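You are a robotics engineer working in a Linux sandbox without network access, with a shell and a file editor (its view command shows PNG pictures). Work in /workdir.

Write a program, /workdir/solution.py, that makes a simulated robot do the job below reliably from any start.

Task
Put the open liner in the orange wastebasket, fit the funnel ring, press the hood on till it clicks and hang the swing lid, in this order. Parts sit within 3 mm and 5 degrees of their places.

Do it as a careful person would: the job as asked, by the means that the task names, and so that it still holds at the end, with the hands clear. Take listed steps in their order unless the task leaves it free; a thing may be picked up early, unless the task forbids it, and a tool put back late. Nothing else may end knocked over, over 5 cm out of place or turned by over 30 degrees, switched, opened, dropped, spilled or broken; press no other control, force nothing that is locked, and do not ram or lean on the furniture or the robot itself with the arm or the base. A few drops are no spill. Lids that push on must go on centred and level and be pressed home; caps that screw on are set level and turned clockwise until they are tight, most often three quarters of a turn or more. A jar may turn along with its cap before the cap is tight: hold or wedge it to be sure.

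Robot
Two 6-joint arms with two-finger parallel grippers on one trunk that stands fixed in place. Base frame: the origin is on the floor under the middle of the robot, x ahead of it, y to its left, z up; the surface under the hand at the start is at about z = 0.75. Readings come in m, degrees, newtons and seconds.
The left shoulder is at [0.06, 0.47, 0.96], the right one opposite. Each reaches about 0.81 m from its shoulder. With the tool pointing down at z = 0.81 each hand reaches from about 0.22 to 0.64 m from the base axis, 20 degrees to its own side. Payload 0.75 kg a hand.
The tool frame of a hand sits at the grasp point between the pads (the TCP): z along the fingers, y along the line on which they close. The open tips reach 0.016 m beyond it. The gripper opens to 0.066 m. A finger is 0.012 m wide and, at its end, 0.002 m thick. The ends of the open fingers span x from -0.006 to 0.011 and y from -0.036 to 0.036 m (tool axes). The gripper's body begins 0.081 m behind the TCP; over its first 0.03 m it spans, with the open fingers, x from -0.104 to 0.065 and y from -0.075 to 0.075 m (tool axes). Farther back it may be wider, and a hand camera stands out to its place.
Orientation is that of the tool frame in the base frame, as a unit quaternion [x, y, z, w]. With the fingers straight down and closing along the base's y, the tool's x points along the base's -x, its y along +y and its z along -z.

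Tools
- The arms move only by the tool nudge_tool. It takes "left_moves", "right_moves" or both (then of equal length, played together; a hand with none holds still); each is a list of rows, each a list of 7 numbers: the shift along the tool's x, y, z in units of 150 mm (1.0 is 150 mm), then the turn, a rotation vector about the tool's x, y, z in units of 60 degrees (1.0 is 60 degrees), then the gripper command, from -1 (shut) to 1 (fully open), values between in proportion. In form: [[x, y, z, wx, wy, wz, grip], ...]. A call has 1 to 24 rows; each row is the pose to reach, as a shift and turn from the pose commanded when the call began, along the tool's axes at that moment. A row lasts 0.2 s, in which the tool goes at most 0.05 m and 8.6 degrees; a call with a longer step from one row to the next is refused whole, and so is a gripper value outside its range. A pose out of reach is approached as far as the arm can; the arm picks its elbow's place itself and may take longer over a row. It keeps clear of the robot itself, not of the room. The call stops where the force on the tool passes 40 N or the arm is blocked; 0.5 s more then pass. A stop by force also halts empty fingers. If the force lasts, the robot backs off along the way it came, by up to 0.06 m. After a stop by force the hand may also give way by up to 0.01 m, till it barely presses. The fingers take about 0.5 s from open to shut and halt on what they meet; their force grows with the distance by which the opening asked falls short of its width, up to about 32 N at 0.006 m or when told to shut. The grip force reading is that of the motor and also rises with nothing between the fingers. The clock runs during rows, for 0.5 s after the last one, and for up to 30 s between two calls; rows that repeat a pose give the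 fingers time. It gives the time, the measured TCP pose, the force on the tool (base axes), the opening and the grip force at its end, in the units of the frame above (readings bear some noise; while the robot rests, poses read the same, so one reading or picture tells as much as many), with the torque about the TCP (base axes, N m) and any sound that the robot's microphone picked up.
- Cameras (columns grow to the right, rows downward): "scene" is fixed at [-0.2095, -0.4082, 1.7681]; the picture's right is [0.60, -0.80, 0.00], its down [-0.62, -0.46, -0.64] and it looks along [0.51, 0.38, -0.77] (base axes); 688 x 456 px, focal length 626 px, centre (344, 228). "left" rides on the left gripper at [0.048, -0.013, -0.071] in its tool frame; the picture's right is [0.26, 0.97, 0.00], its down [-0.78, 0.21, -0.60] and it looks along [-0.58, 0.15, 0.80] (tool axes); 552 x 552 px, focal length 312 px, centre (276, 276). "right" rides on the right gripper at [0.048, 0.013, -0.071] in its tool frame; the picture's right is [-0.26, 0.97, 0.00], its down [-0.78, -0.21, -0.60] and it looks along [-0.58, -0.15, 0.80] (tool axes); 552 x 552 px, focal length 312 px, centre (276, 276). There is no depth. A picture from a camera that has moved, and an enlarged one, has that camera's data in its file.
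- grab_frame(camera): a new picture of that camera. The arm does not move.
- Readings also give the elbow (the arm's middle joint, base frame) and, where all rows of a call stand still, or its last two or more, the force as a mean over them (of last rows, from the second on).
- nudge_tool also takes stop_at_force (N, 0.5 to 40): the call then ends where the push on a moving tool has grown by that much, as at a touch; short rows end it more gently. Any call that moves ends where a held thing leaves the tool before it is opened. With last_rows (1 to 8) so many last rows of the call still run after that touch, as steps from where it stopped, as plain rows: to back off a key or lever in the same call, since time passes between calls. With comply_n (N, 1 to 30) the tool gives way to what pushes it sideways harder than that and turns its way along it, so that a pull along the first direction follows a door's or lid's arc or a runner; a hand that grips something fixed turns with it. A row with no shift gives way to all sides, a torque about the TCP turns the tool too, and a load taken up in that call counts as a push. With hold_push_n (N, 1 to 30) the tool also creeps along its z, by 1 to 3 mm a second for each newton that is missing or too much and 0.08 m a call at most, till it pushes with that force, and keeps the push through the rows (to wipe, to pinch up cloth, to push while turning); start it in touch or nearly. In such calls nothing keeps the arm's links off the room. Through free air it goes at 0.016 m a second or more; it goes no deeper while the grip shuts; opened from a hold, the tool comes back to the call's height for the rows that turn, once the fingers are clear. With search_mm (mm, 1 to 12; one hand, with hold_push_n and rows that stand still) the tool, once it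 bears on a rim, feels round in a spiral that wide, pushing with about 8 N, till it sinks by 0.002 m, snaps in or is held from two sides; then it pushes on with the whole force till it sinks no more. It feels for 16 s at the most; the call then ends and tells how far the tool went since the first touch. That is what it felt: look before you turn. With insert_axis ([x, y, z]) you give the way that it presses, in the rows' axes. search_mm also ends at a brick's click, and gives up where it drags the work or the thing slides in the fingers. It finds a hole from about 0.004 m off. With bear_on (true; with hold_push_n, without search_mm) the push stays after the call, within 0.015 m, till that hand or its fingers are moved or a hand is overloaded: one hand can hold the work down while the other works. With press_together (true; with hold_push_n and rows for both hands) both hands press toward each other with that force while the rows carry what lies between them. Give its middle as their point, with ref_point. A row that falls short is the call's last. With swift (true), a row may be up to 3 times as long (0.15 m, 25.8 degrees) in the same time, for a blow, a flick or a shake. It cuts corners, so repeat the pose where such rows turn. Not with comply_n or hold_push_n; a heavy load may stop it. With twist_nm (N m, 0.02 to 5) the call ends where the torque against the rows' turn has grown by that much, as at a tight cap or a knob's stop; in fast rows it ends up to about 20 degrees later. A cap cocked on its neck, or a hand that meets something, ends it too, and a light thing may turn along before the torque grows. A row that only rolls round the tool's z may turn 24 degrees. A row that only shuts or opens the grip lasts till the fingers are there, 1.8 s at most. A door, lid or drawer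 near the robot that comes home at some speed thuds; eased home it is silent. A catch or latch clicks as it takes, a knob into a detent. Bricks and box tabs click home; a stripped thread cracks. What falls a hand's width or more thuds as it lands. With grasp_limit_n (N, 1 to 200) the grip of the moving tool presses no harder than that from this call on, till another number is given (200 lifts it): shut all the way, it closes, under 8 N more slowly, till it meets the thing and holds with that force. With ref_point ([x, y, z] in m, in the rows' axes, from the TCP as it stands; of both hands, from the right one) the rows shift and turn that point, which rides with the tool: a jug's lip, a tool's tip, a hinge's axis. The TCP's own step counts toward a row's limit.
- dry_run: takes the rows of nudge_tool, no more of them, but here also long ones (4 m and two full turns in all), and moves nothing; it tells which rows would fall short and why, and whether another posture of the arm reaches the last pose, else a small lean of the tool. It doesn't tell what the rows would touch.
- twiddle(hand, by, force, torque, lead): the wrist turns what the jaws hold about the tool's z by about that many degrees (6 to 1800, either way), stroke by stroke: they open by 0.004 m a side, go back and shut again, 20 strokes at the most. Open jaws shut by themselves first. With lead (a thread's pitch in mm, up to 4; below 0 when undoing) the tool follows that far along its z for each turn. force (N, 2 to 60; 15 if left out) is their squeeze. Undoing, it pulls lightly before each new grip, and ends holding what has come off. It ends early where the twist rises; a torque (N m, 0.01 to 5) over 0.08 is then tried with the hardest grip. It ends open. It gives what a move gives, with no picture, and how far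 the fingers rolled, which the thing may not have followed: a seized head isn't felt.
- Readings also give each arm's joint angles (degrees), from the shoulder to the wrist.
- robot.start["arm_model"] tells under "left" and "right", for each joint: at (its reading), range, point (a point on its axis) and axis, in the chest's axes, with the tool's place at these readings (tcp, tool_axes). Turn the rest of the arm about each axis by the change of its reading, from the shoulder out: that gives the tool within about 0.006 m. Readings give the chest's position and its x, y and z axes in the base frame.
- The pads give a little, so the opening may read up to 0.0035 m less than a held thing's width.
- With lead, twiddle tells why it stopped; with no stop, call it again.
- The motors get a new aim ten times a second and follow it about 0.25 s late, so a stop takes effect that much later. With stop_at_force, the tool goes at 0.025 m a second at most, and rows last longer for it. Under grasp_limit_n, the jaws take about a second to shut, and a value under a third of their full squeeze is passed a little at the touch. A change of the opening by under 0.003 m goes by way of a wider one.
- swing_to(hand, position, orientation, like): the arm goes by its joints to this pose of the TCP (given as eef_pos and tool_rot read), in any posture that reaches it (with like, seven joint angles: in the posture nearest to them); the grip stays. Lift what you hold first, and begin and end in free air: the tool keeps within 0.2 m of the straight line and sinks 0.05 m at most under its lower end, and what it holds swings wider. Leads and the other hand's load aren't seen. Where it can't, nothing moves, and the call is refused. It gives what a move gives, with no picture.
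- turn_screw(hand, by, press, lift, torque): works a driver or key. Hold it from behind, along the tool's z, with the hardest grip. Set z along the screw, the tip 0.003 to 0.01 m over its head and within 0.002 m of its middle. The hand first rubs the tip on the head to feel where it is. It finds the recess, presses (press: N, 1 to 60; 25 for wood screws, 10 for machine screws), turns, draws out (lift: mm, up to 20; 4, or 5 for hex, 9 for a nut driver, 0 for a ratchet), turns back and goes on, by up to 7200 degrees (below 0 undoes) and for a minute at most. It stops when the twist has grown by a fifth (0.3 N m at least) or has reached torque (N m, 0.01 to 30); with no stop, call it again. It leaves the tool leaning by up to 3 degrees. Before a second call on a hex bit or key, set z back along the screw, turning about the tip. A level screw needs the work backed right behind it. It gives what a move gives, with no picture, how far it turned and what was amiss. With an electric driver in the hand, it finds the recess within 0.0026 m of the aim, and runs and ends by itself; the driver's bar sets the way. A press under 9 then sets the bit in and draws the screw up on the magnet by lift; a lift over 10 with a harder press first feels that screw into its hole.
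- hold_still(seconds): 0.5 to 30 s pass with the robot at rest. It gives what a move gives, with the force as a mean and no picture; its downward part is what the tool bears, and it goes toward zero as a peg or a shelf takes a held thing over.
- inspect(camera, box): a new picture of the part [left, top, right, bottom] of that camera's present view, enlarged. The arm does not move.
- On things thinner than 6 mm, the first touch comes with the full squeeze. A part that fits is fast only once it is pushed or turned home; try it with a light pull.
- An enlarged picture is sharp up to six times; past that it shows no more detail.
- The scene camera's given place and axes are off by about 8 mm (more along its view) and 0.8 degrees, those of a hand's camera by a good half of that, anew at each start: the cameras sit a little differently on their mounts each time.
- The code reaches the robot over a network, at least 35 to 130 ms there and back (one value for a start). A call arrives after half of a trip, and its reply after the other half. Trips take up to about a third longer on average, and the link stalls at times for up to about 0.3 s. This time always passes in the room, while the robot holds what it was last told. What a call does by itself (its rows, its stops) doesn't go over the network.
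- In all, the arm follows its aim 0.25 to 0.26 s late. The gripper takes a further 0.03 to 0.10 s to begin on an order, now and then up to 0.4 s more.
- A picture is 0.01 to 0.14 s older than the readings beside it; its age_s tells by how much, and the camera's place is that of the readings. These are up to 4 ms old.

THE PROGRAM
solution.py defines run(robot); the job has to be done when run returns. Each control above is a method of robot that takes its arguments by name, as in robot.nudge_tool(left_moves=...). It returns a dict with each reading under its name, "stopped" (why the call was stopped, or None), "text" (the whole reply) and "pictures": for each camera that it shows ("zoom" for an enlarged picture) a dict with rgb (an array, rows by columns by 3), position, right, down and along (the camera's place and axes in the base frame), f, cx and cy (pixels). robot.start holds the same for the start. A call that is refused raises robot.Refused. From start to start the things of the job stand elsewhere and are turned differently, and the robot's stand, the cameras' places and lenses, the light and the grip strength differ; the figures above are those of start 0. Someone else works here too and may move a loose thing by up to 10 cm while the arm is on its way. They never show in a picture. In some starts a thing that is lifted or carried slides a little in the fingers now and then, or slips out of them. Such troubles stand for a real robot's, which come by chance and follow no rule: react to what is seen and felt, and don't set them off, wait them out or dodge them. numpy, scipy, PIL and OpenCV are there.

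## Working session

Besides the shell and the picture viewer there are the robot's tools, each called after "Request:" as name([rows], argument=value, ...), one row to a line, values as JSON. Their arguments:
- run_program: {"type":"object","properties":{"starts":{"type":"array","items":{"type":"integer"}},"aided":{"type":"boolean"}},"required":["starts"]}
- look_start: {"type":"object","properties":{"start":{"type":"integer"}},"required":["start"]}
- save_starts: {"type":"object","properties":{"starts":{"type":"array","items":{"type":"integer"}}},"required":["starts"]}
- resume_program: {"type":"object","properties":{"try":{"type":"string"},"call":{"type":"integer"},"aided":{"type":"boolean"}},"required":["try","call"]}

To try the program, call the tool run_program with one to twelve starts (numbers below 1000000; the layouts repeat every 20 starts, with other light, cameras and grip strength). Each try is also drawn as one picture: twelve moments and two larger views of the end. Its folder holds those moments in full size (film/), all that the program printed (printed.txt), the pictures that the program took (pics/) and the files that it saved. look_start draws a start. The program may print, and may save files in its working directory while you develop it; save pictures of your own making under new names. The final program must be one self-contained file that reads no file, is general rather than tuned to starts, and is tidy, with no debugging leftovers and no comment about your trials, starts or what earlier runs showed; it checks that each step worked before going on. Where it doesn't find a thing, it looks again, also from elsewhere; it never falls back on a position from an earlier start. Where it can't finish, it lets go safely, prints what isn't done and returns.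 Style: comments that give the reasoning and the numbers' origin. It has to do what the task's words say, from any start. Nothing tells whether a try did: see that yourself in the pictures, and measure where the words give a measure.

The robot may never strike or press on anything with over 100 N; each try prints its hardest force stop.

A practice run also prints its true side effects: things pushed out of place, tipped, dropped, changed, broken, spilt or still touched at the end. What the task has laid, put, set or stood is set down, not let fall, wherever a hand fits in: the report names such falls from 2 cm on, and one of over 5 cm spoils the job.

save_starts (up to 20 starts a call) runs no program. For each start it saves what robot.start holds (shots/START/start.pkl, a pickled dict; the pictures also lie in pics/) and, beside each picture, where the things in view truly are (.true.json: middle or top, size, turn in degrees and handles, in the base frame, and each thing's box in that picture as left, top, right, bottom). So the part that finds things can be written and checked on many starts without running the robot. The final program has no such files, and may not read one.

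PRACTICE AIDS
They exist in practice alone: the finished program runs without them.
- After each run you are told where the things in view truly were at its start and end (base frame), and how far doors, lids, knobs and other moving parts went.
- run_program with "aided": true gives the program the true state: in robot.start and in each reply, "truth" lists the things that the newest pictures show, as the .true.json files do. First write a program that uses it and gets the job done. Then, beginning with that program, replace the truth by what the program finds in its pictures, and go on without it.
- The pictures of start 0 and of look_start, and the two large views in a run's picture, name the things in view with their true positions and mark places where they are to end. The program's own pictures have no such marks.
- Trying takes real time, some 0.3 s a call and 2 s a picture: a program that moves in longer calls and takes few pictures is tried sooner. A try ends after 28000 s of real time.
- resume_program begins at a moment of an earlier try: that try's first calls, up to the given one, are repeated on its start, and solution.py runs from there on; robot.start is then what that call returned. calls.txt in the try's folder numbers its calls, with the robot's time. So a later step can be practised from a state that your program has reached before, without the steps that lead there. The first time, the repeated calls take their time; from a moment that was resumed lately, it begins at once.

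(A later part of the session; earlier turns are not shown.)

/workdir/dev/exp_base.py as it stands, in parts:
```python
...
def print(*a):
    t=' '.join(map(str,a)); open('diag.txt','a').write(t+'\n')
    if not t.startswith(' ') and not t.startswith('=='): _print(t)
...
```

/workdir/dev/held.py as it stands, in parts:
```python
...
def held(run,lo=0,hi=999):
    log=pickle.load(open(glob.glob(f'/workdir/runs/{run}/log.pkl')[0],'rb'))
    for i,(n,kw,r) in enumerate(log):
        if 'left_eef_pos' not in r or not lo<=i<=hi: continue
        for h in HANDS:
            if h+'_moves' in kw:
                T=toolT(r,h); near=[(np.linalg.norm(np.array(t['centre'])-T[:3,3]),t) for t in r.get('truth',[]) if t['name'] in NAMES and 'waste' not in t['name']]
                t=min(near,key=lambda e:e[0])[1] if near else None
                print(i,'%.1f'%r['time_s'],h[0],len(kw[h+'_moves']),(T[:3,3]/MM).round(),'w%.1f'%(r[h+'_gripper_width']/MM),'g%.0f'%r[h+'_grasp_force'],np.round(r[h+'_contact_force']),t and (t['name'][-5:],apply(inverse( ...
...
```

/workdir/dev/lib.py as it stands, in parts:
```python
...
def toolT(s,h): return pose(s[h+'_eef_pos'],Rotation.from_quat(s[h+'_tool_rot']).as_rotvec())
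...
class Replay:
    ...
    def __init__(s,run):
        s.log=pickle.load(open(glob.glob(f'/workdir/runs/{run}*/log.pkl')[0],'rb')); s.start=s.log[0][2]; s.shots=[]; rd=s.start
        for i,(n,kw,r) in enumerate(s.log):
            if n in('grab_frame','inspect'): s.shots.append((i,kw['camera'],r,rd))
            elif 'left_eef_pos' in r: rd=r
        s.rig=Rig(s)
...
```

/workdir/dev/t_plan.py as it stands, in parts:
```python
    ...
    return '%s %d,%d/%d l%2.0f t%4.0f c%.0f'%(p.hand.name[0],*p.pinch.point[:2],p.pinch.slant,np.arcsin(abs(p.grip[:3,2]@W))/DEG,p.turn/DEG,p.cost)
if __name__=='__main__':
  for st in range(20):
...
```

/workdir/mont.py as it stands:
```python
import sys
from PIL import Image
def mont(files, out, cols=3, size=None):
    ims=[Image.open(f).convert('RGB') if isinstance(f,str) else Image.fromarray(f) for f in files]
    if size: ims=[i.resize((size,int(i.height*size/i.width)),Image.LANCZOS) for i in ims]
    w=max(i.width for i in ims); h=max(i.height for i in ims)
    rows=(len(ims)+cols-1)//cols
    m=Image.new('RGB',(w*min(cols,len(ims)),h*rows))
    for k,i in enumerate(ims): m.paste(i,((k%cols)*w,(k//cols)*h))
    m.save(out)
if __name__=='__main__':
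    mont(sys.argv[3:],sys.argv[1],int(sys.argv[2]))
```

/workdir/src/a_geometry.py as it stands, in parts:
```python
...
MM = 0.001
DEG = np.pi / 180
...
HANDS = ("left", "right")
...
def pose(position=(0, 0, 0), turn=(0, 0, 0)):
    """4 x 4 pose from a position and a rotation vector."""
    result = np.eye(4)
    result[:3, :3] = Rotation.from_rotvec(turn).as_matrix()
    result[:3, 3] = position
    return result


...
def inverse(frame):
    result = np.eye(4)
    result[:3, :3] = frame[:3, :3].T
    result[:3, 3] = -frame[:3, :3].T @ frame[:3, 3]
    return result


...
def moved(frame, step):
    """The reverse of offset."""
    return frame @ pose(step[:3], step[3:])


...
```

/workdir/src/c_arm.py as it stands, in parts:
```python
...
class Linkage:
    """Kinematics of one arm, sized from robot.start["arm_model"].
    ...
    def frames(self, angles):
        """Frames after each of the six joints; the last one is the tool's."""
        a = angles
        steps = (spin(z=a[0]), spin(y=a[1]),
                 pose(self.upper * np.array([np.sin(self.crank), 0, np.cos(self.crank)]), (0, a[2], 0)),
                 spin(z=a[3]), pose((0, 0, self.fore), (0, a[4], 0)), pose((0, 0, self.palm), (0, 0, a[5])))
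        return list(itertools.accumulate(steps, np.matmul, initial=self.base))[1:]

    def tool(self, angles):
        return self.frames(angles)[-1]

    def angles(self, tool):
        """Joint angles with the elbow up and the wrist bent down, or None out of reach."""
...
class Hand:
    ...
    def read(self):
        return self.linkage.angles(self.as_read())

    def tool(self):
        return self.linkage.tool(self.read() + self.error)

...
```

```bash
cd /workdir; cat > dev/d.sh <<'E'
#!/bin/bash
# d.sh RUN FROM TO : diagnostics between two headings
sed -n "/^== $2/,/^== ${3:-zzz}/p" /workdir/runs/$1/diag.txt | grep -v 'seen \|relocate\|confirm\|  post\|landed' | sed 's/ basket \[0\.[0-9]*, .*//; s/  */ /g' | cut -c1-170
E
chmod +x dev/d.sh; dev/d.sh 018_start9 liner; for s in 0 7 12; do echo; dev/d.sh 018_start$s liner funnel; done
```

```text
== liner ['l -48,46/0 l 0 t-107 c3'] 51.7
 width 0.0012 32.9
 fit 2 of 2 0.68/285 0.95/215 0.87/240 0.83/197 cam [0.4 0.8 -0.7 | -0.1 0.0 0.0] basket [-0.0 -0.3 -0.1 | 0.0 -0.0 -0.0]
 in hand [-3.0 -0.3 -7.6 | 5.2 1.3 -6.8] at [-3.1 -2.3 156.1 | 5.6 1.8 -6.8] 0.0012
 TRUE liner [ -2.4 -6.8 141. ] yaw tilt 0 1.045
 miss [-3.1 -2.3 -3.9 | 5.6 1.8 -6.8]
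 fit 1 of 1 0.89/278 0.85/197 0.79/284 0.92/216 cam [-0.4 0.1 -0.1 | 0.1 -0.0 0.0] basket [-0.0 -0.2 -0.0 | -0.0 0.0 0.0]
 in hand [-0.7 -0.7 -7.1 | 4.1 -0.2 -5.1] at [1.4 0.9 159.3 | -0.7 -1.2 1.8] 0.0012
 TRUE liner [ -0.7 2.9 145. ] yaw tilt 0 1.045
 miss [1.4 0.9 -0.7 | -0.7 -1.2 1.8]
 fit 1 of 1 0.77/284 0.95/215 0.85/274 0.85/197 cam [0.4 0.6 -0.4 | -0.1 -0.0 0.1] basket [0.0 -0.0 -0.0 | -0.0 0.0 0.0]
 in hand [0.3 0.9 -7.6 | 4.2 -0.2 -4.5] at [-0.2 1.4 159.1 | 0.2 0.0 0.4] 0.0012
 TRUE liner [ -1.5 1.7 144. ] yaw tilt 0 1.045
 miss [-0.2 1.4 -0.9 | 0.2 0.0 0.4]
 fit 1 of 1 0.66/191 0.84/215 0.74/183 0.94/249 cam [-0.3 0.1 -0.2 | 0.0 -0.1 -0.0] basket [-0.4 -0.0 -0.0 | 0.0 -0.0 0.0]
 in hand [-3.5 1.3 -7.5 | 4.2 -0.2 -4.8] at [-5.1 -1.6 61.6 | -0.2 -0.4 -0.9] 0.0012
 TRUE liner [-4.1 0. 47. ] yaw tilt 0 0.948
 fit 1 of 1 0.68/147 0.92/329 0.72/154 0.89/275 cam [0.3 -0.7 -0.6 | -0.1 -0.1 -0.1] basket [-1.5 -2.0 0.0 | 0.3 -0.0 1.6]
 in hand [-4.8 2.1 -7.2 | 4.0 -0.2 -4.8] at [-3.3 -0.9 10.8 | 0.2 0.0 -1.7] 0.0012
 TRUE liner [-0.8 -1.2 -3. ] yaw tilt 0 0.897
 went in [-3.2 -0.9 1.6 | 0.2 0.0 -1.7] highest 1.8 [-0.5, -1.1, 4.1]
 fit 1 of 1 0.90/116 0.94/286 0.98/117 0.96/346 0.88/137 0.95/172 cam [3.0 -3.8 2.5 | 0.1 -0.4 0.0] basket [0.4 -2.0 -0.0 | -0.1 -0.1 0.9]
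 sits [1.5 0.2 0.1 | -0.5 -0.2 -3.4]
 TRUE liner [ -0.8 -1.2 -13. ] yaw tilt 0 0.886
== funnel ring ['r 0,47/40 l 0 t 78 c3'] 158.9
 width 0.0049 33.1
 fit 1 of 1 0.87/415 0.82/355 0.62/178 0.83/96 cam [4.4 6.4 1.3 | 1.0 -1.3 0.3] basket [0.5 -0.3 0.0 | 0.0 -0.0 0.0]
 in hand [3.6 5.2 -10.5 | 12.9 0.2 -2.2] at [3.7 -0.9 44.2 | 12.6 0.0 -1.9] 0.0039
 TRUE funnel ring [ -2.3 1.6 107. ] yaw -2.0 tilt 12 0 
 miss [3.7 2.4 21.1 | 0.0 -0.2 -1.9]
 fit 1 of 1 0.81/424 0.82/251 0.68/177 0.48/83 cam [1.5 5.3 1.2 | 0.2 -0.8 0.4] basket [0.3 -0.2 -0.1 | -0.0 -0.0 0.1]
 in hand [4.2 4.8 -10.2 | 12.6 0.1 -2.1] at [-0.4 0.7 23.0 | 12.4 -0.3 -0.3] 0.0039
 TRUE funnel ring [ 2. 0.4 85. ] yaw -1.0 tilt 12 0 
 miss [-0.4 -0.7 0.2 | 0.0 -0.4 -0.3]
 fit 1 of 1 0.79/415 0.83/195 0.90/174 0.89/57 cam [0.8 4.5 2.9 | 1.8 -0.2 0.3] basket [-1.2 0.6 0.2 | 0.3 0.2 0.2]
 in hand [1.2 4.7 -8.5 | 8.7 1.2 -1.9] at [-2.2 2.7 8.4 | 7.4 1.1 0.1] 0.0042
 TRUE funnel ring [ 1.2 -0.8 73. ] yaw 0.0 tilt 7 0 
 went in [-2.2 0.8 2.1 | 0.9 1.1 0.0] highest 4.4 [1.2, 1.6, 4.0]
 fit 1 of 1 0.79/450 0.88/156 0.82/319 0.89/113 cam [-2.2 5.9 1.9 | 0.6 0.2 1.2] basket [0.1 0.0 0.1 | -0.1 -0.0 -0.4]
 sits [0.8 -0.6 1.5 | 0.5 0.4 -1.0]
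 TRUE funnel ring [ 0. 0. 65.] yaw -1.0 tilt 0 0 
== hood ['r 61,0/0 l24 t -23 c1'] 232.1
 width 0.0044 32.9
 fit 11 of 3 0.66/441 0.83/353 0.77/100 0.90/101 cam [-4.1 -3.6 -2.2 | -0.6 0.2 2.1] basket [-0.1 -0.7 -0.1 | 0.0 -0.1 0.1]
 in hand [-1.2 1.4 -2.2 | -1.4 -0.9 -1.2] at [-9.5 -9.9 31.7 | 2.3 -4.5 -1.3] 0.0044
 TRUE hood [-10.7 -13.3 118. ] yaw -3.0 tilt 4 0 
 miss [0.8 0.5 -1.1 | -2.6 -0.5 -1.1]
 fit 11 of 3 0.68/443 0.83/343 0.83/101 0.85/113 cam [-4.1 -3.5 -1.9 | -0.4 0.3 2.0] basket [-0.1 -0.2 0.0 | -0.0 -0.0 0.0]
 in hand [-1.2 1.8 -2.5 | -1.2 -0.9 -1.1] at [-11.0 -10.3 32.1 | 4.7 -4.3 0.3] 0.0044
 TRUE hood [-12.2 -15.6 119. ] yaw -1.0 tilt 6 0 
 miss [-0.7 0.1 -0.5 | -0.1 -0.3 0.3]
 fit 6 of 6 0.76/414 0.77/193 0.70/104 0.94/63 cam [-3.7 0.3 -3.5 | 1.0 -0.2 2.6] basket [-0.4 -0.3 0.0 | 0.4 -0.1 -0.9]
 in hand [-1.2 1.8 -1.1 | -0.9 -1.0 -1.7] at [-1.7 2.9 7.3 | 1.0 0.3 0.5] 0.0044
 TRUE hood [ 1. 0.2 93. ] yaw 0.0 tilt 1 0 
 went in [-3.7 0.9 2.3 | 1.0 0.3 0.5] highest 3.8 [-5.1, -5.5, 0.7]
 push [-1.7, -0.1, 3.2] None
 TRUE hood [ 1. 0.2 92. ] yaw 0.0 tilt 1 0 
 push [-0.5, 0.3, 5.8] None
 TRUE hood [ 0. 0. 93.] yaw 0.0 tilt 1 0 
 push [0.7, 1.2, 8.7] None
 TRUE hood [ 1. 0.2 92. ] yaw 0.0 tilt 0 0 
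 push [-0.6, 1.1, 11.5] None
 TRUE hood [-0.2 1. 92. ] yaw 0.0 tilt 0 0 
 push [-2.2, 0.0, 12.4] None
 TRUE hood [-0.2 1. 92. ] yaw 0.0 tilt 1 0 
 push [-2.5, -0.8, 14.2] None
 TRUE hood [ 0.5 2.2 91. ] yaw 0.0 tilt 1 1 
 push [-2.9, -1.5, 16.5] None
 TRUE hood [ 0.5 2.2 92. ] yaw 0.0 tilt 1 1 
 push [-3.1, -1.5, 18.1] None
 TRUE hood [ 0.5 2.2 92. ] yaw 0.0 tilt 2 1 
 fit 1 of 1 0.65/461 0.66/199 0.71/297 0.90/101 cam [-4.9 -3.7 -2.6 | 0.0 -0.1 2.0] basket [-1.2 -2.7 0.3 | 0.4 -0.2 -0.8]
 sits [2.2 -1.6 5.5 | -0.7 0.9 -0.0]
 TRUE hood [ 0. 0. 92.] yaw 0.0 tilt 0 0 
== swing lid ['l 0,0/0 l16 t-301 c6'] 347.0
 width 0.0048 32.7
 fit 1 of 1 0.86/160 0.68/391 0.93/104 0.89/104 cam [3.6 3.6 6.4 | -0.2 0.2 0.4] basket [0.2 0.5 -0.1 | -0.0 -0.0 0.1]
 in hand [6.3 6.1 -7.2 | -0.4 0.0 0.2] at [-5.1 3.7 21.8 | -1.3 4.9 0.0] 0.0048
 TRUE swing lid [ 2.3 -5.6 129. ] yaw -1.0 tilt 5 0 
 miss [5.4 3.7 -4.8 | -1.3 -1.1 -0.1]
 fit 1 of 1 0.83/147 0.70/415 0.90/105 0.94/70 cam [2.8 3.6 6.2 | -0.0 0.4 0.3] basket [-0.0 0.0 0.0 | 0.0 -0.0 0.0]
 in hand [6.8 5.6 -10.9 | -0.4 -0.6 0.2] at [-9.8 -1.2 23.2 | 0.1 5.1 0.3] 0.0048
 TRUE swing lid [ 7.3 -0.4 130. ] yaw 0.0 tilt 5 0 
 miss [0.6 -1.2 -3.9 | 0.1 -0.9 0.3]
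 fit 1 of 1 0.87/147 0.68/431 0.91/106 0.96/69 cam [2.7 3.4 6.4 | -0.2 0.5 0.3] basket [-0.1 0.0 0.0 | 0.0 -0.0 -0.0]
 in hand [7.0 5.7 -11.1 | -0.3 -0.8 0.3] at [-9.6 -0.1 26.8 | 0.1 5.8 0.3] 0.0048
 TRUE swing lid [ 6.5 -1.6 134. ] yaw 0.0 tilt 6 0 
 miss [0.4 -0.1 -0.4 | 0.1 -0.2 0.3]
 fit 1 of 1 0.79/156 0.72/406 0.82/108 0.43/166 cam [7.7 8.7 6.4 | 2.3 -0.8 1.2] basket [-0.4 1.0 0.2 | 0.2 0.2 -0.2]
 in hand [5.2 6.9 -10.2 | -0.6 1.4 -1.9] at [-1.2 0.1 6.5 | -0.4 2.5 -2.1] 0.0048
 TRUE swing lid [ -1. -0.2 113. ] yaw -1.0 tilt 1 0 
 went in [-2.4 0.1 5.5 | -0.4 2.5 -2.1] highest 8.3 [-8.6, 9.9, -3.6]
 fit 1 of 1 0.80/147 0.69/428 0.92/104 0.97/66 cam [4.3 3.9 6.3 | -0.0 0.3 0.2] basket [-0.2 0.1 -0.0 | 0.0 -0.1 0.4]
 in hand [6.7 6.6 -11.1 | 0.2 -0.5 0.1] at [-9.7 -2.7 24.5 | -0.6 5.0 -0.4] 0.0048
 TRUE swing lid [ 8. 0.8 132. ] yaw -1.0 tilt 5 0 
 miss [0.6 -2.7 -2.7 | -0.6 -1.0 -0.5]
 fit 1 of 1 0.88/147 0.70/435 0.91/106 0.94/67 cam [2.5 4.4 6.7 | -0.2 0.7 0.3] basket [0.8 0.0 -0.1 | 0.0 -0.0 0.0]
 in hand [7.9 6.3 -11.2 | -0.1 -0.7 0.3] at [-9.7 -0.7 27.0 | -0.4 5.9 0.4] 0.0048
 TRUE swing lid [ 7.5 -1.3 134. ] yaw 0.0 tilt 6 0 
 miss [0.3 -0.7 -0.2 | -0.4 -0.1 0.4]
 fit 2 of 2 0.81/148 0.76/411 0.50/98 0.60/170 cam [2.8 5.4 3.1 | -0.4 0.0 0.5] basket [0.4 0.2 0.2 | 0.0 -0.1 -0.3]
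 in hand [6.8 4.5 -11.4 | -1.6 -0.8 0.8] at [-1.2 -3.1 4.3 | -1.5 0.3 0.5] 0.0048
 TRUE swing lid [ 1. 0.2 112. ] yaw -1.0 tilt 1 0 
 went in [-2.4 -3.1 3.3 | -1.5 0.3 0.5] highest 4.8 [-7.2, 9.5, -3.3]
 fit 1 of 1 0.88/126 0.74/423 0.64/145 0.65/284 cam [3.8 4.1 7.5 | -0.0 0.5 0.6] basket [-0.0 0.4 0.2 | 0.1 0.0 -0.1]
 sits [-1.9 -0.2 0.8 | 0.4 0.1 0.2]
 TRUE swing lid [ 1. 0.2 107. ] yaw 0.0 tilt 0 0 
cpu 107

== liner ['l 48,46/0 l 0 t -4 c2'] 48.3
 width 0.0015 32.0
 fit 1 of 1 0.91/281 0.84/217 0.91/270 0.89/192 cam [-0.2 0.6 0.0 | 0.0 0.0 0.0] basket [0.1 -0.1 -0.0 | 0.0 0.0 0.0]
 in hand [0.2 7.8 -9.2 | 4.5 -0.2 1.8] at [0.6 6.4 154.9 | 4.8 -1.0 2.0] 0.0015
 TRUE liner [ 1. -3. 141.] yaw tilt 0 1.044
 miss [0.6 6.4 -5.1 | 4.8 -1.0 2.0]
 fit 1 of 1 0.94/279 0.90/193 0.92/281 0.87/213 cam [0.1 0.3 -0.7 | -0.0 0.0 0.0] basket [0.3 -0.0 -0.0 | -0.0 0.0 0.0]
 in hand [-1.5 11.4 -8.7 | 4.1 -0.1 -0.8] at [-2.4 2.9 161.0 | -0.7 0.3 -2.6] 0.0015
 TRUE liner [ 2. -4. 147.] yaw tilt 0 1.047
 miss [-2.4 2.9 1.0 | -0.7 0.3 -2.6]
 fit 1 of 1 0.95/281 0.87/216 0.90/279 0.88/195 cam [-0.1 0.4 0.3 | 0.0 0.0 0.0] basket [0.1 0.0 -0.0 | -0.0 -0.0 -0.0]
 in hand [-0.8 10.2 -9.0 | 4.1 0.0 -0.3] at [0.5 -0.1 160.3 | 0.2 0.1 0.5] 0.0015
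 TRUE liner [ 1. -1. 147.] yaw tilt 0 1.047
 miss [0.5 -0.1 0.3 | 0.2 0.1 0.5]
 fit 1 of 1 0.85/165 0.92/209 0.87/204 0.85/241 cam [0.1 0.0 0.0 | -0.1 -0.1 -0.1] basket [0.1 -0.1 -0.0 | 0.0 0.0 0.0]
 in hand [-0.7 12.0 -9.2 | 4.1 0.0 -0.2] at [-0.8 2.8 60.5 | 0.0 0.1 0.1] 0.0015
 TRUE liner [-0. -3. 47.] yaw tilt 0 0.947
 fit 1 of 1 0.85/120 0.94/331 0.57/99 0.91/264 cam [0.4 -0.1 -0.1 | -0.0 0.0 0.1] basket [0.4 0.6 -0.1 | -0.0 0.0 0.0]
 in hand [-2.2 11.6 -7.0 | 4.1 -0.0 -0.2] at [-2.4 -1.7 2.8 | 0.0 0.3 0.2] 0.0015
 TRUE liner [ -2. 3. -12.] yaw tilt 0 0.887
 went in [-2.4 -1.7 1.8 | 0.0 0.3 0.2] highest 2.1 [0.5, -1.0, 2.6]
 fit 1 of 1 0.98/117 0.82/282 0.96/138 0.91/350 0.98/61 1.00/81 cam [2.0 -0.5 7.4 | 0.5 -0.4 0.2] basket [0.1 -0.2 -0.0 | 0.0 0.1 0.1]
 sits [3.9 -0.4 -0.1 | 0.1 -0.7 -2.1]
 TRUE liner [ -4. 0. -13.] yaw tilt 0 0.886
== funnel ring ['r 0,47/40 l 8 t 26 c4'] 157.5

== liner ['l 35,46/0 l32 t -1 c13'] 49.4
 width 0.0015 24.7
 fit 1 of 1 0.93/244 0.91/210 0.97/212 0.85/190 cam [0.5 -0.1 -0.3 | 0.1 0.1 -0.3] basket [0.0 -0.3 0.0 | 0.1 -0.0 0.1]
 in hand [-1.5 17.5 -12.7 | 12.3 0.9 2.6] at [0.6 17.0 155.6 | 12.6 0.5 3.2] 0.0015
 TRUE liner [ 0.8 -6. 141. ] yaw tilt 0 1.048
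 miss [0.6 17.0 -4.4 | 12.6 0.5 3.2]
 fit 1 of 1 0.94/272 0.88/192 0.69/281 0.89/212 cam [-0.2 0.2 -0.5 | -0.1 -0.1 0.0] basket [0.2 -0.0 -0.0 | 0.0 0.1 -0.0]
 in hand [-4.5 21.8 -11.0 | 12.5 -0.3 -0.4] at [-2.5 5.0 160.8 | 0.2 -1.7 -2.8] 0.0015
 TRUE liner [ 2.8 -5.1 145. ] yaw tilt 0 1.047
 miss [-2.5 5.0 0.8 | 0.2 -1.7 -2.8]
 fit 1 of 1 0.87/280 0.91/217 0.90/273 0.86/195 cam [-0.3 -0.1 0.0 | -0.0 -0.0 -0.0] basket [0.1 0.1 -0.0 | -0.0 0.0 0.0]
 in hand [-3.4 21.5 -11.9 | 12.9 -0.1 0.3] at [1.2 0.5 158.1 | 0.5 0.0 0.4] 0.0015
 TRUE liner [ -1.1 -2. 143. ] yaw tilt 0 1.044
 miss [1.2 0.5 -1.9 | 0.5 0.0 0.4]
 fit 1 of 1 0.78/157 0.94/219 0.78/205 0.84/241 cam [-0.2 0.1 -0.2 | -0.1 -0.1 -0.3] basket [0.0 -0.5 0.1 | 0.2 -0.0 0.2]
 in hand [-5.0 24.1 -11.4 | 12.7 0.1 0.4] at [-1.8 2.5 62.7 | -0.5 0.8 0.3] 0.0015
 TRUE liner [-1.1 -3. 48. ] yaw tilt 0 0.948
 fit 1 of 1 0.62/168 0.84/325 0.58/127 0.92/274 cam [0.0 0.1 -0.8 | 0.1 -0.1 0.1] basket [0.0 2.2 0.1 | 0.3 -0.1 0.2]
 in hand [-3.2 23.8 -14.1 | 12.6 0.1 -0.4] at [2.4 -6.3 13.4 | -0.5 0.2 -0.6] 0.0015
 TRUE liner [-3.9 3.1 1. ] yaw tilt 0 0.901
 went in [2.3 -6.4 -1.6 | -0.5 0.2 -0.6] highest -0.9 [0.1, -0.3, 3.8]
 fit 1 of 1 0.75/112 0.96/290 0.98/161 0.93/314 0.91/193 0.92/248 cam [-4.7 -2.5 6.1 | -0.5 0.6 0.2] basket [1.2 0.7 -0.1 | 0.2 -0.0 0.3]
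 sits [7.6 -2.5 -1.4 | -0.4 -1.2 -1.7]
 TRUE liner [ -4.9 2.3 -13. ] yaw tilt 0 0.886
== funnel ring ['r 65,0/30 l24 t -46 c15'] 167.0

== liner ['l 60,-21/0 l32 t -83 c18'] 47.7
 width 0.0015 24.1
 fit 1 of 1 0.73/281 0.91/217 0.85/206 0.93/187 cam [0.2 0.3 -0.3 | -0.1 0.0 -0.0] basket [0.3 0.2 0.0 | -0.1 0.0 -0.0]
 in hand [-26.6 -6.2 -13.1 | 1.5 10.6 -2.0] at [-28.1 -7.3 163.9 | 1.1 10.2 -2.1] 0.0015
 TRUE liner [-17. -8.9 148. ] yaw tilt 0 1.057
 miss [-28.1 -7.3 3.9 | 1.1 10.2 -2.1]
 fit 11 of 3 0.80/269 0.97/192 0.66/282 0.89/211 cam [-0.1 -0.1 -0.4 | -0.1 -0.0 -0.0] basket [0.1 0.1 -0.0 | -0.1 -0.0 0.0]
 in hand [-29.0 -7.9 -12.9 | 1.6 11.6 -3.6] at [-2.5 -2.1 160.1 | 0.3 1.0 -1.8] 0.0015
 TRUE liner [ -2.3 -1.6 145. ] yaw tilt 0 1.046
 miss [-2.5 -2.1 0.1 | 0.3 1.0 -1.8]
 fit 4 of 4 0.78/282 0.91/214 0.78/276 0.96/195 cam [0.1 0.4 0.5 | 0.1 0.0 -0.0] basket [-0.3 -0.0 -0.0 | -0.0 -0.0 0.0]
 in hand [-30.4 -7.2 -13.2 | 1.9 13.6 -2.9] at [-2.3 0.2 160.3 | 0.2 2.0 0.2] 0.0015
 TRUE liner [ -2. 0.4 146. ] yaw tilt 0 1.046
 miss [-2.3 0.2 0.3 | 0.2 2.0 0.2]
 fit 11 of 2 0.80/276 0.96/193 0.63/283 0.88/212 cam [0.1 0.2 -0.8 | -0.1 -0.1 -0.1] basket [-0.2 0.0 -0.0 | -0.0 -0.0 0.0]
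 in hand [-30.9 -8.7 -11.6 | 1.8 13.8 -3.2] at [-0.8 -1.2 160.1 | 0.3 0.0 -0.7] 0.0015
 TRUE liner [ -3.1 -0.4 144. ] yaw tilt 0 1.047
 miss [-0.8 -1.2 0.1 | 0.3 0.0 -0.7]
 fit 1 of 1 0.58/197 0.89/248 0.69/159 0.93/210 cam [-0.1 -0.1 -0.5 | -0.2 0.1 0.0] basket [0.2 -0.1 0.0 | 0.0 0.0 -0.0]
 in hand [-31.8 -8.3 -12.5 | 1.7 13.7 -3.3] at [-1.6 0.3 58.9 | -0.2 0.1 0.0] 0.0015
 TRUE liner [-2.6 2.5 45. ] yaw tilt 0 0.947
 fit 1 of 1 0.40/138 0.84/221 0.56/171 0.89/291 cam [-0.6 0.5 0.6 | 0.0 -0.1 0.0] basket [-6.6 -6.4 0.1 | 0.1 0.0 -6.5]
TROUBLE the liner and the basket do not show as they should
cpu 57
```

```bash
cd /workdir/dev; cat > t_creep.py <<'E'
from lib import *
import matplotlib
E
python3 t_creep.py 2>&1 | tail -1; cat > t_creep.py <<'E'
from lib import *
def chain(run):
    log=pickle.load(open(f'/workdir/runs/{run}/log.pkl','rb')); s=log[0][2]; out={h:[] for h in HANDS}
    L={h:Linkage(s,h) for h in HANDS}; cmd={h:toolT(s,h) for h in HANDS}
    for i,(n,kw,r) in enumerate(log):
        if 'left_eef_pos' not in r: continue
        for h in HANDS:
            mv=h+'_moves' in kw
            if mv: cmd[h]=moved(cmd[h],np.array(kw[h+'_moves'][-1][:6])*np.repeat([.15,60*DEG],3))
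            out[h].append((i,r['time_s'],mv,L[h].angles(cmd[h]),L[h].angles(toolT(r,h))))
    return out
if __name__=='__main__':
  for run in sys.argv[1:]:
    for h,rows in chain(run).items():
        k=0
        while k<len(rows):
            j=k+1
            while j<len(rows) and not rows[j][2]: j+=1
            seg=rows[k:j]; k=j
            if seg[-1][1]-seg[0][1]>45:
                t=np.array([x[1] for x in seg])-seg[0][1]; e=np.array([x[3]-x[4] for x in seg])/DEG
                print(run,h,seg[0][0],(seg[0][4]/DEG).round())
                for T in (0,2,5,10,20,40,t[-1]): print('   %5.1f'%T,np.array([np.interp(T,t,c) for c in e.T]).round(2))
E
python3 t_creep.py 018_start9 | head -64
```

```text
ModuleNotFoundError: No module named 'matplotlib'
018_start9 left 85 [-44.  -5.  93. -11.  64.  32.]
     0.0 [-0.33 -0.18 -0.01 -0.11 -0.17  0.32]
     2.0 [-0.38 -0.1  -0.23  0.08  0.1   0.12]
     5.0 [-0.33 -0.05 -0.33  0.05  0.15  0.16]
    10.0 [-0.28  0.02 -0.41  0.04  0.14  0.19]
    20.0 [-0.24  0.11 -0.44  0.03 -0.01  0.19]
    40.0 [-0.24  0.26 -0.52  0.18  0.03 -0.01]
    65.1 [-0.18  0.42 -0.65  0.16  0.24 -0.04]
018_start9 left 127 [-27.  -9. 105. -34.  57.  73.]
     0.0 [-0.6   0.62  0.38  0.3  -0.67 -0.12]
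     2.0 [-0.56  0.6   0.24  0.34 -0.54 -0.18]
     5.0 [-0.55  0.58  0.17  0.37 -0.54 -0.21]
    10.0 [-0.54  0.55  0.01  0.43 -0.52 -0.28]
    20.0 [-0.48  0.57 -0.23  0.49 -0.31 -0.37]
    40.0 [-0.42  0.43 -0.22  0.49 -0.41 -0.33]
   117.9 [-0.35  0.38 -0.33  0.56 -0.28 -0.53]
018_start9 right 178 [ 46. -20. 109.  11.  55. -32.]
     0.0 [ 0.79  0.75  0.06 -0.68 -0.18  0.39]
     2.0 [ 0.73  0.7  -0.14 -0.67  0.07  0.38]
     5.0 [ 0.72  0.68 -0.2  -0.69  0.1   0.42]
    10.0 [ 0.7   0.65 -0.28 -0.72  0.11  0.49]
    20.0 [ 0.65  0.57 -0.3  -0.74 -0.01  0.53]
    40.0 [ 0.57  0.57 -0.51 -0.78  0.19  0.67]
   112.5 [ 0.52  0.47 -0.5  -0.98  0.09  0.86]
```

```bash
cd /workdir/dev; cat > t_chain.py <<'E'
from lib import *
def chain(log,variant):
    s=log[0][2]; out={h:[] for h in HANDS}
    L={h:Linkage(s,h) for h in HANDS}; cmd={h:toolT(s,h) for h in HANDS}; last=s
    for i,(n,kw,r) in enumerate(log):
        if 'left_eef_pos' not in r: continue
        for h in HANDS:
            if h+'_moves' in kw:
                if r['stopped']: return out
                st=np.array(kw[h+'_moves'][-1][:6])*np.repeat([.15,60*DEG],3)
                if variant: 
                    R=cmd[h][:3,:3].T@toolT(last,h)[:3,:3]
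                    st=np.r_[R@st[:3] if variant&1 else st[:3],R@st[3:] if variant&2 else st[3:]]
                cmd[h]=moved(cmd[h],st); a=L[h].angles(cmd[h])
                if a is None: return out
                out[h].append((i,a,L[h].angles(toolT(r,h)),L[h].angles(toolT(last,h))))
        last=r
    return out
for run in sys.argv[1:]:
    log=pickle.load(open(f'/workdir/runs/{run}/log.pkl','rb'))
    for v in range(4):
        res=[]
        for h,rows in chain(log,v).items():
            e=np.array([a-q for i,a,q,p in rows])/DEG; d=np.array([q-p for i,a,q,p in rows])/DEG
            o=[]
            for j in range(6):
                k=np.abs(d[:,j])>5; A=np.c_[np.sign(d[k,j]),np.ones(k.sum())]; x=np.linalg.lstsq(A,e[k,j],rcond=None)[0]
                o.append('%.2f%+.2f~%.2f'%(*x,np.std(e[k,j]-A@x)))
            print(run,v,h[0],*o)
E
python3 t_chain.py 018_start9 018_start7
```

```text
018_start9 0 l -0.45-0.73~0.33 0.32+0.03~0.47 0.35+0.07~0.56 0.21+0.80~0.58 0.20-0.16~0.32 0.50-0.67~0.60
018_start9 0 r -0.13+0.62~0.63 0.40+0.05~0.32 0.46-0.43~0.38 0.29-0.82~0.51 0.26-0.01~0.29 0.58+0.61~0.55
018_start9 1 l -0.95-1.41~0.76 -0.10+0.95~2.07 1.11-4.59~3.17 -0.12+2.13~2.09 0.28+2.92~1.55 0.77-2.88~3.04
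018_start9 1 r -0.78+0.85~1.32 0.48+1.33~2.32 1.56-6.38~4.07 0.26-0.25~2.46 0.28+3.91~2.34 0.16+1.84~3.53
018_start9 2 l -0.62-0.84~0.48 0.86+0.44~2.57 1.50-1.27~4.61 0.85+1.15~0.00 1.34+0.06~3.38 0.20-0.39~0.06
018_start9 2 r -0.26+0.78~0.90 0.33-0.21~0.49 0.82-0.72~0.90 1.69-0.03~1.12 0.69-0.41~0.91 0.19+0.28~0.63
018_start9 3 l -0.63-0.67~0.38 0.88+0.88~3.31 1.89-1.76~5.47 0.85+1.12~0.00 1.50+0.29~3.58 0.06-0.30~0.09
018_start9 3 r -0.54+0.17~0.96 0.22+0.22~0.74 0.64-1.07~1.46 2.07+0.37~1.55 1.03-0.35~0.76 0.10-0.05~0.80
018_start7 0 l -0.69-0.73~0.27 0.23+0.24~0.65 0.34-0.37~0.71 0.07+0.50~0.63 0.26+0.08~0.30 0.09-0.89~0.57
018_start7 0 r 0.00+0.03~0.46 0.27+0.07~0.44 0.37-0.16~0.40 -0.09+0.37~0.64 0.25+0.05~0.28 0.26-0.10~0.39
018_start7 1 l -1.28-1.06~0.74 0.19+1.79~1.37 1.51-5.53~3.45 -0.11+0.63~0.89 -0.49+3.61~2.52 -0.12-1.59~0.98
018_start7 1 r -0.51+0.35~1.41 0.01+1.88~2.40 1.94-6.47~4.71 -0.11+0.53~1.86 0.21+4.55~3.20 -0.34+1.21~2.24
018_start7 2 l -1.05-0.74~0.89 0.17+0.20~1.41 0.67+0.21~1.09 -0.08+0.74~0.84 0.27-0.27~1.58 0.11-1.17~0.85
018_start7 2 r -0.04-0.79~1.54 0.28+0.40~0.86 0.65-0.37~0.90 0.07+0.92~2.29 0.11+0.27~1.09 0.60-1.60~2.03
018_start7 3 l -1.33-1.05~0.60 -0.11+1.57~1.73 0.60-5.08~3.49 -0.38+0.94~1.05 0.02+3.84~3.22 0.00-1.72~1.14
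018_start7 3 r -0.51+0.53~1.74 -0.28+1.82~2.53 1.80-6.62~4.55 0.05+0.73~1.97 0.00+4.27~2.87 -0.00+1.03~2.56
```

```bash
cd /workdir/dev; cat > t_chain2.py <<'E'
from lib import *
from scipy.optimize import least_squares
def chain(log,h):
    s=log[0][2]; L=Linkage(s,h); cmd=toolT(s,h); last=s; rows=[]
    for i,(n,kw,r) in enumerate(log):
        if 'left_eef_pos' not in r: continue
        if h+'_moves' in kw:
            if r['stopped']: break
            P=[moved(cmd,np.array(m[:6])*np.repeat([.15,60*DEG],3)) for m in kw[h+'_moves']]; prev=cmd; cmd=P[-1]
            A=[L.angles(p) for p in [prev]+P]
            if any(a is None for a in A): break
            A=np.array(A); q=L.angles(toolT(r,h))
            # direction of the last slide, if it was long enough
            d=np.zeros(6)
            for j in range(6):
                k=np.flatnonzero(np.abs(A[:,j]-A[-1,j])>1.5*DEG)
                if len(k):
                    s_=np.sign(A[-1,j]-A[k[-1],j])
                    if (s_*(A[k[-1]:,j]-A[-1,j])).max()<.05*DEG: d[j]=s_
            if np.abs(A[-1]-q).max()<3*DEG: rows.append((cmd,q,d,np.abs(A[-1]-A[-2])))
        last=r
    return L,toolT(s,h),rows
for run in sys.argv[1:]:
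    log=pickle.load(open(f'/workdir/runs/{run}/log.pkl','rb'))
    for h in HANDS:
        L,T0,rows=chain(log,h); d=np.array([r[2] for r in rows]); Q=np.array([r[1] for r in rows])
        W=np.array([L.frames(q)[4][:3,3]-L.base[:3,3] for q in Q]); lev=np.hypot(W[:,0],W[:,1])
        def res(x):
            D=L.tool(L.angles(T0)+x[:6]*DEG)@inverse(T0)
            e=np.array([L.angles(D@c)-q for c,q,_,_ in rows])/DEG-d*x[6:12]
            e[:,1]-=x[12]*lev; e[:,2]-=x[13]*np.sin(Q[:,1]+Q[:,2]); e[:,4]-=x[14]
            return e*(d!=0)
        x=least_squares(lambda x:res(x).ravel(),np.zeros(15),loss='soft_l1',f_scale=.15).x; e=res(x)
        print(run,h[0],'init',x[:6].round(2),'lag',x[6:12].round(2),'sag',x[12:].round(2),'sd',np.array([1.48*np.median(np.abs(e[d[:,j]!=0,j])) for j in range(6)]).round(2),len(rows))
E
python3 t_chain2.py 018_start9 018_start7 018_start0 018_start12 016_start1
```

```text
018_start9 l init [-0.03 -0.95 -0.45 -0.    0.09 -0.05] lag [0.31 0.7  0.58 0.18 0.18 0.34] sag [-2.7  -0.52  0.04] sd [0.11 0.27 0.18 0.24 0.22 0.24] 64
018_start9 r init [-0.08 -0.9  -0.19  0.13 -0.21  0.05] lag [0.31 0.59 0.44 0.28 0.23 0.39] sag [-2.26 -0.33 -0.13] sd [0.1  0.19 0.32 0.33 0.23 0.3 ] 68
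018_start7 l init [-0.13 -1.21  0.02 -0.05 -0.28 -0.17] lag [0.36 0.76 0.58 0.18 0.21 0.4 ] sag [-2.7  -0.24 -0.28] sd [0.11 0.26 0.25 0.17 0.26 0.25] 38
018_start7 r init [-0.06 -0.61 -0.18 -0.08 -0.16  0.03] lag [0.26 0.55 0.51 0.26 0.22 0.39] sag [-1.92 -0.37 -0.03] sd [0.18 0.18 0.27 0.2  0.2  0.25] 65
018_start0 l init [-0.11 -1.08 -0.23  0.07 -0.1  -0.23] lag [0.26 0.65 0.56 0.22 0.17 0.39] sag [-3.06 -0.37 -0.03] sd [0.1  0.26 0.24 0.12 0.2  0.11] 42
018_start0 r init [-0.15 -0.81  0.04  0.15 -0.28  0.07] lag [0.13 0.36 0.62 0.36 0.25 0.37] sag [-0.97 -0.36 -0.1 ] sd [0.16 0.11 0.12 0.23 0.16 0.27] 17
018_start12 l init [-0.03 -1.07 -0.8   0.05  0.31 -0.13] lag [0.27 0.76 0.49 0.16 0.18 0.21] sag [-2.82 -0.7   0.07] sd [0.11 0.17 0.19 0.1  0.18 0.15] 33
018_start12 r init [-0.2  -0.09 -0.4  -0.13  0.05 -0.11] lag [0.11 0.2  0.61 0.2  0.32 0.24] sag [ 0.02 -0.52 -0.  ] sd [0.16 0.07 0.12 0.19 0.18 0.17] 14
016_start1 l init [-0.08 -0.85 -0.28 -0.02 -0.16 -0.17] lag [0.24 0.57 0.52 0.2  0.2  0.45] sag [-2.56 -0.34 -0.16] sd [0.14 0.25 0.29 0.16 0.27 0.12] 46
016_start1 r init [ 0.08 -0.9  -0.25 -0.03 -0.11 -0.01] lag [0.43 0.57 0.53 0.16 0.21 0.33] sag [-2.68 -0.36 -0.07] sd [0.12 0.19 0.19 0.13 0.3  0.24] 43
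```

```bash
cd /workdir/dev; cat > t_chain3.py <<'E'
from lib import *
from scipy.optimize import least_squares
src=open('t_chain2.py').read(); exec(src[src.index('def chain'):src.index('for run in')])
D=[]
for run in sys.argv[1:]:
    log=pickle.load(open(f'/workdir/runs/{run}/log.pkl','rb'))
    for h in HANDS: D.append((run,h,*chain(log,h)))
def moments(L,q):
    F=L.frames(q); P=np.array([F[2][:3,3],F[4][:3,3],F[5][:3,3]])
    return np.array([[np.cross(p-F[j][:3,3],(0,0,-1))@F[j][:3,ax] if k>=lo else 0 for k,p in enumerate(P)] for j,ax,lo in ((0,2,0),(1,1,0),(2,1,1),(3,2,2),(4,1,2),(5,2,3))])
PRE=[(moments(L,L.angles(T0)),np.array([moments(L,r[1]) for r in rows]),np.array([r[2] for r in rows])) for _,_,L,T0,rows in D]
def res(x,mode):
    w=np.array([x[0],1-x[0]-x[1],x[1]]) if mode>0 else np.array([0,1,0.]); c=np.r_[0,x[2:4],x[4],x[4],0]; out=[]
    for (run,h,L,T0,rows),(M0,M,d) in zip(D,PRE):
        Dm=L.tool(L.angles(T0)-c*(M0@w)*DEG)@inverse(T0)
        lag=x[5:11]+(np.abs(M@w)*np.r_[0,x[11:13],0,0,0] if mode>1 else 0)
        e=np.array([L.angles(Dm@cc)-q for cc,q,_,_ in rows])/DEG-d*lag+c*(M@w)
        out.append(np.where(d!=0,e,np.nan))
    return out
for mode in (0,1,2):
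    x=least_squares(lambda x:np.nan_to_num(np.concatenate(res(x,mode))).ravel(),np.r_[.2,.2,2,1,1,.3,.6,.5,.2,.2,.3,0,0],loss='soft_l1',f_scale=.15,max_nfev=12).x
    e=np.concatenate(res(x,mode)); print(mode,x.round(2),'sd',(1.48*np.nanmedian(np.abs(e),0)).round(2))
for (run,h,*_),e in zip(D,res(x,2)): print(run,h[0],np.nanmedian(e,0).round(2))
E
python3 t_chain3.py 018_start9 018_start7 018_start0 018_start12 016_start1; grep -n "heard\|snap" -r ../runs/011_*/printed.txt ../runs/011_*/diag.txt 2>/dev/null | head; ls ../dev/exp*; grep -n -B12 -A6 "heard" ../dev/exp[3-8].py | sed -n 1,50p
```

```text
0 [  0.2  -27.51   1.98   1.34 -14.71   0.27   0.54   0.52   0.23   0.21   0.35   0.     0.  ] sd [0.16 0.31 0.27 0.22 0.25 0.26]
1 [0.58 0.54 3.38 3.17 2.74 0.27 0.63 0.56 0.21 0.18 0.34 0.   0.  ] sd [0.16 0.25 0.3  0.22 0.25 0.26]
2 [0.4  0.79 2.8  2.33 1.95 0.27 0.2  0.24 0.21 0.18 0.35 1.42 1.66] sd [0.16 0.19 0.27 0.21 0.24 0.26]
018_start9 l [-0.   -0.07 -0.01 -0.    0.01  0.02]
018_start9 r [ 0.06 -0.07 -0.12 -0.11  0.1   0.04]
018_start7 l [ 0.12 -0.06 -0.01  0.08  0.    0.19]
018_start7 r [ 0.06  0.   -0.18  0.1   0.15  0.08]
018_start0 l [ 0.07 -0.08 -0.19  0.05  0.09  0.12]
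018_start0 r [-0.    0.07 -0.31  0.08  0.15  0.01]
018_start12 l [ 0.03 -0.13  0.05 -0.1  -0.1   0.25]
018_start12 r [ 0.09 -0.02  0.04  0.09 -0.03  0.  ]
016_start1 l [ 0.08 -0.09 -0.01  0.07  0.05  0.09]
016_start1 r [ 0.06 -0.2   0.01 -0.    0.03  0.03]
../dev/exp1.py
../dev/exp2.py
../dev/exp3.py
../dev/exp4.py
../dev/exp5.py
../dev/exp6.py
../dev/exp7.py
../dev/exp8.py
../dev/exp_base.py
```

```bash
cd /workdir/dev; sed -i 's/w=np.array(\[x\[0\],1-x\[0\]-x\[1\],x\[1\]\]) if mode>0 else np.array(\[0,1,0.\])/w=np.array([x[0]*(mode==3),0,1.])/; s/for mode in (0,1,2)/for mode in (2,3)/; /^for (run,h,\*_)/d' t_chain3.py; python3 t_chain3.py 018_start9 018_start7 018_start0 018_start12 016_start1; ls ../runs | grep ^011; python3 - <<'E'
from lib import *
for f in glob.glob('/workdir/runs/01[0-5]_*/log.pkl'):
    log=pickle.load(open(f,'rb'))
    for i,(n,kw,r) in enumerate(log):
        if r.get('heard') and 'snap' in str(r['heard']):
            print(f,i,r['heard'])
            for n,kw,r in log[i-7:i+2]:
                if 'left_eef_pos' in r:
                    h='left' if 'left_moves' in kw else 'right'; T={t['name']:t for t in r.get('truth',[])}; b=T.get('orange wastebasket'); o=T.get('basket hood')
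                    B=pose(b['centre'][:2]+[.75],(0,0,b['yaw']*DEG)) if b else np.eye(4); t=inverse(B)@toolT(r,h)
                    print(n,h,{k:v for k,v in kw.items() if 'moves' not in k},(t[:3,3]/MM).round(),t[:3,2].round(2),t[:3,1].round(2),r[h+'_gripper_width'],r[h+'_contact_force'],o and (o['centre'],o['tilt']))
E
```

```text
2 [ 0.2  31.46  2.05  1.43  1.6   0.28 -0.08  0.21  0.21  0.18  0.35  1.61  1.08] sd [0.17 0.2  0.27 0.2  0.25 0.27]
3 [ 0.53 -2.44  1.73  1.41  1.57  0.27  0.16  0.22  0.21  0.18  0.35  0.97  1.06] sd [0.16 0.18 0.27 0.2  0.25 0.26]
011_start0
/workdir/runs/011_start0/log.pkl 204 snap
nudge_tool left {} [  3.   5. 225.] [ 0.04  0.04 -1.  ] [-0.02  1.    0.04] 0.0048 [-10.3, 12.9, -2.4] ([0.395, 0.015, 0.918], 1)
nudge_tool left {} [  7.   1. 219.] [ 0.06  0.03 -1.  ] [-0.01  1.    0.03] 0.0048 [-1.4, 3.2, -4.0] ([0.393, 0.012, 0.918], 1)
nudge_tool left {} [  5.   5. 220.] [ 0.06  0.04 -1.  ] [-0.01  1.    0.04] 0.0048 [5.4, -7.3, 1.4] ([0.397, 0.015, 0.919], 3)
nudge_tool left {} [  5.   4. 220.] [ 0.06  0.04 -1.  ] [-0.01  1.    0.04] 0.0048 [10.2, -14.6, 4.1] ([0.399, 0.014, 0.919], 2)
nudge_tool left {} [  5.   3. 218.] [ 0.07  0.05 -1.  ] [-0.01  1.    0.05] 0.0048 [6.0, -8.1, 11.1] ([0.397, 0.014, 0.918], 1)
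nudge_tool left {} [  4.   3. 214.] [ 0.09  0.06 -0.99] [-0.01  1.    0.06] 0.0048 [2.1, -3.4, 14.9] ([0.397, 0.014, 0.916], 1)
hold_still right {'seconds': 0.5} [  -5. -188.  302.] [ 0.04  0.6  -0.8 ] [-0.96 -0.2  -0.2 ] 0.066 [-0.4, -0.8, 0.0] ([0.397, 0.014, 0.916], 1)
```

```bash
cd /workdir/dev; python3 - <<'E'
from lib import *
log=pickle.load(open('/workdir/runs/018_start0/log.pkl','rb'))
for i,(n,kw,r) in enumerate(log):
    if 80<i<101 and 'right_moves' in kw: print(i,len(kw['right_moves']),r['right_eef_pos'],r['right_joint angles'],r['right_contact_force'],r['text'][:150].replace('\n',' ') if 'short' in r['text'] or 'reach' in r['text'] else '')
E
./d.sh 018_start7 funnel | tail -32; grep -A12 '^== funnel' ../runs/018_start0/diag.txt | cut -c1-120
```

```text
90 11 [0.2366, -0.4517, 1.1412] [5.1, -31.0, 0.0, 103.0, 0.7, 109.2, -97.2] [2.6, 1.8, 4.4] 
91 17 [0.2359, -0.4539, 1.1401] [4.7, -31.3, 0.0, 103.3, 0.5, 109.1, 43.3] [3.9, -0.2, 4.1] 
92 21 [0.213, -0.1204, 0.8652] [86.6, 21.0, 0.0, 112.2, -46.7, 65.2, 44.9] [0.6, 0.8, 2.8] 
94 6 [0.2428, -0.1269, 0.8315] [82.2, 25.2, 0.0, 114.1, -51.9, 58.8, 48.2] [-0.5, 1.4, 3.3] time_s: 185.7 left_eef_pos: [0.4509, 0.2146, 1.1422] left_tool_rot: [0.842, 0.489, -0.161, 0.162] left_contact_force: [-2.7, 2.3, -2.1] left_moment: [
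96 2 [0.243, -0.1274, 0.8304] [82.1, 25.4, 0.0, 114.2, -52.0, 58.8, 48.2] [-0.8, -0.3, 3.6] time_s: 186.7 left_eef_pos: [0.4509, 0.2144, 1.1422] left_tool_rot: [0.842, 0.489, -0.161, 0.162] left_contact_force: [-2.7, 2.1, -2.1] left_moment: [
98 3 [0.2205, -0.1287, 0.8507] [85.6, 22.7, 0.0, 113.6, -48.3, 63.9, 46.2] [0.2, -0.1, -4.6] 
99 20 [0.2375, -0.4533, 1.135] [5.8, -30.4, 0.0, 103.8, -0.4, 109.1, 45.1] [0.4, -0.7, -3.7] 
100 9 [0.2892, -0.421, 1.1599] [9.7, -17.1, 0.0, 88.8, 3.0, 113.9, -5.2] [-3.7, -1.0, -5.3] 
 TRUE funnel ring [ 2.2 2.9 74. ] yaw 0.0 tilt 6 0 
 went in [-0.9 -2.5 3.2 | -0.6 0.7 0.1] highest 4.8 [0.2, 2.7, 4.2]
 fit 1 of 1 0.85/435 0.88/257 0.98/314 0.96/92 cam [0.4 -0.4 -2.9 | -0.6 -0.3 0.0] basket [-0.3 -0.5 0.0 | -0.1 0.0 0.0]
 sits [-4.5 -4.7 3.1 | -3.2 3.3 0.5]
 TRUE funnel ring [ 4.3 4.8 67. ] yaw 0.0 tilt 4 0 
== hood ['r 61,0/0 l 0 t 73 c0'] 250.1
TROUBLE the hood has been moved
== hood ['r 61,0/0 l 0 t 75 c0'] 305.2
 width 0.0047 24.9
 fit 1 of 1 0.89/491 0.81/503 0.92/119 0.78/161 cam [-1.6 6.6 1.7 | 1.4 0.2 0.6] basket [0.4 -0.1 -0.0 | -0.0 -0.0 0.0]
 in hand [1.8 3.0 0.2 | -1.4 0.4 -0.4] at [-10.9 -6.7 43.5 | 3.2 -2.9 -0.6] 0.0047
 TRUE hood [ 13.6 10.3 131. ] yaw -1.0 tilt 5 0 
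 miss [0.2 4.6 10.5 | -1.6 1.0 -0.6]
 fit 1 of 1 0.90/490 0.82/519 0.96/123 0.74/176 cam [-1.3 5.9 1.8 | 1.3 0.0 0.6] basket [0.2 -0.0 0.0 | -0.0 -0.0 0.1]
 in hand [1.7 2.6 -0.0 | -1.4 0.4 -0.5] at [-10.5 -10.7 32.6 | 4.8 -4.0 -0.2] 0.0047
 TRUE hood [ 13.8 14.3 120. ] yaw -1.0 tilt 7 0 
 miss [-0.2 -0.2 -0.1 | 0.0 -0.0 -0.2]
 fit 1 of 1 0.77/445 0.65/237 0.85/115 0.76/105 cam [-2.3 5.9 2.2 | 2.1 0.7 0.7] basket [0.3 -0.4 0.2 | -0.5 -0.0 -0.1]
 in hand [1.6 3.2 0.9 | -0.3 -0.2 0.0] at [-1.6 -2.3 13.7 | 1.1 -1.1 -0.1] 0.0047
 TRUE hood [ 3.2 2.8 102. ] yaw -1.0 tilt 2 0 
 went in [-3.6 -4.3 8.7 | 1.1 -1.1 -0.1] highest 11.6 [6.3, 2.5, 4.9]
 fit 1 of 1 0.87/489 0.70/524 0.94/118 0.73/190 cam [-1.1 6.8 2.1 | 1.7 -0.1 0.3] basket [2.9 0.2 -0.2 | 0.1 -0.9 -0.3]
 in hand [2.2 3.5 0.6 | 0.0 -0.1 -0.6] at [-11.6 -9.7 41.3 | 6.2 -2.9 0.1] 0.0047
 TRUE hood [ 14.5 13.5 128. ] yaw 0.0 tilt 8 0 
 miss [-0.6 1.5 8.6 | 1.4 1.1 -0.0]
 fit 1 of 1 0.90/489 0.66/510 0.93/124 0.65/172 cam [-1.3 6.2 2.2 | 1.6 -0.1 0.4] basket [0.3 -0.1 -0.1 | 0.0 -0.1 -0.0]
 in hand [2.2 3.2 -0.0 | 0.1 0.2 -0.6] at [-10.4 -10.5 32.0 | 5.1 -3.7 0.1] 0.0047
 TRUE hood [ 13.5 13.5 119. ] yaw 0.0 tilt 7 0 
 miss [-0.1 -0.1 -0.7 | 0.3 0.3 0.1]
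 fit 11 of 1 0.80/415 0.36/228 0.85/107 0.54/104 cam [-2.4 3.8 1.1 | 0.9 0.7 0.4] basket [-0.9 3.7 0.2 | -0.4 0.6 1.8]
TROUBLE the hood and the basket do not show as they should
cpu 84
== funnel ring ['r 0,47/40 l 8 t  26 c4'] 157.5
  relocate 0.81/513 [-1.2 2.9 0.0 | -0.0 -0.0 0.7]
  relocate 0.76/514 [0.7 2.4 0.0 | -0.0 -0.0 0.2]
  relocate 0.76/473 [-1.9 -5.6 -0.0 | 0.0 0.0 -0.7]
  relocate 0.77/514 [0.4 2.2 0.0 | -0.0 -0.0 0.2]
  relocate 0.76/514 [0.6 2.2 0.0 | -0.0 -0.0 0.2]
  seen left wastebasket 2 [0.0 0.9 -0.3 | -0.2 -0.1 0.6]
  post [266. -72. 436.]
  relocate 0.97/327 [-1.3 -0.2 -0.0 | -0.0 0.0 0.1]
  seen right funnel ring 3 [-1.0 -0.3 0.7 | -0.4 0.2 0.1]
  confirm 0.97/283 [0.2 0.1 -0.2 | -0.0 -0.0 0.0]
TROUBLE the right arm stopped (out of reach)
  seen right funnel ring 3 [0.9 1.0 0.8 | -0.2 -0.1 0.0]
```

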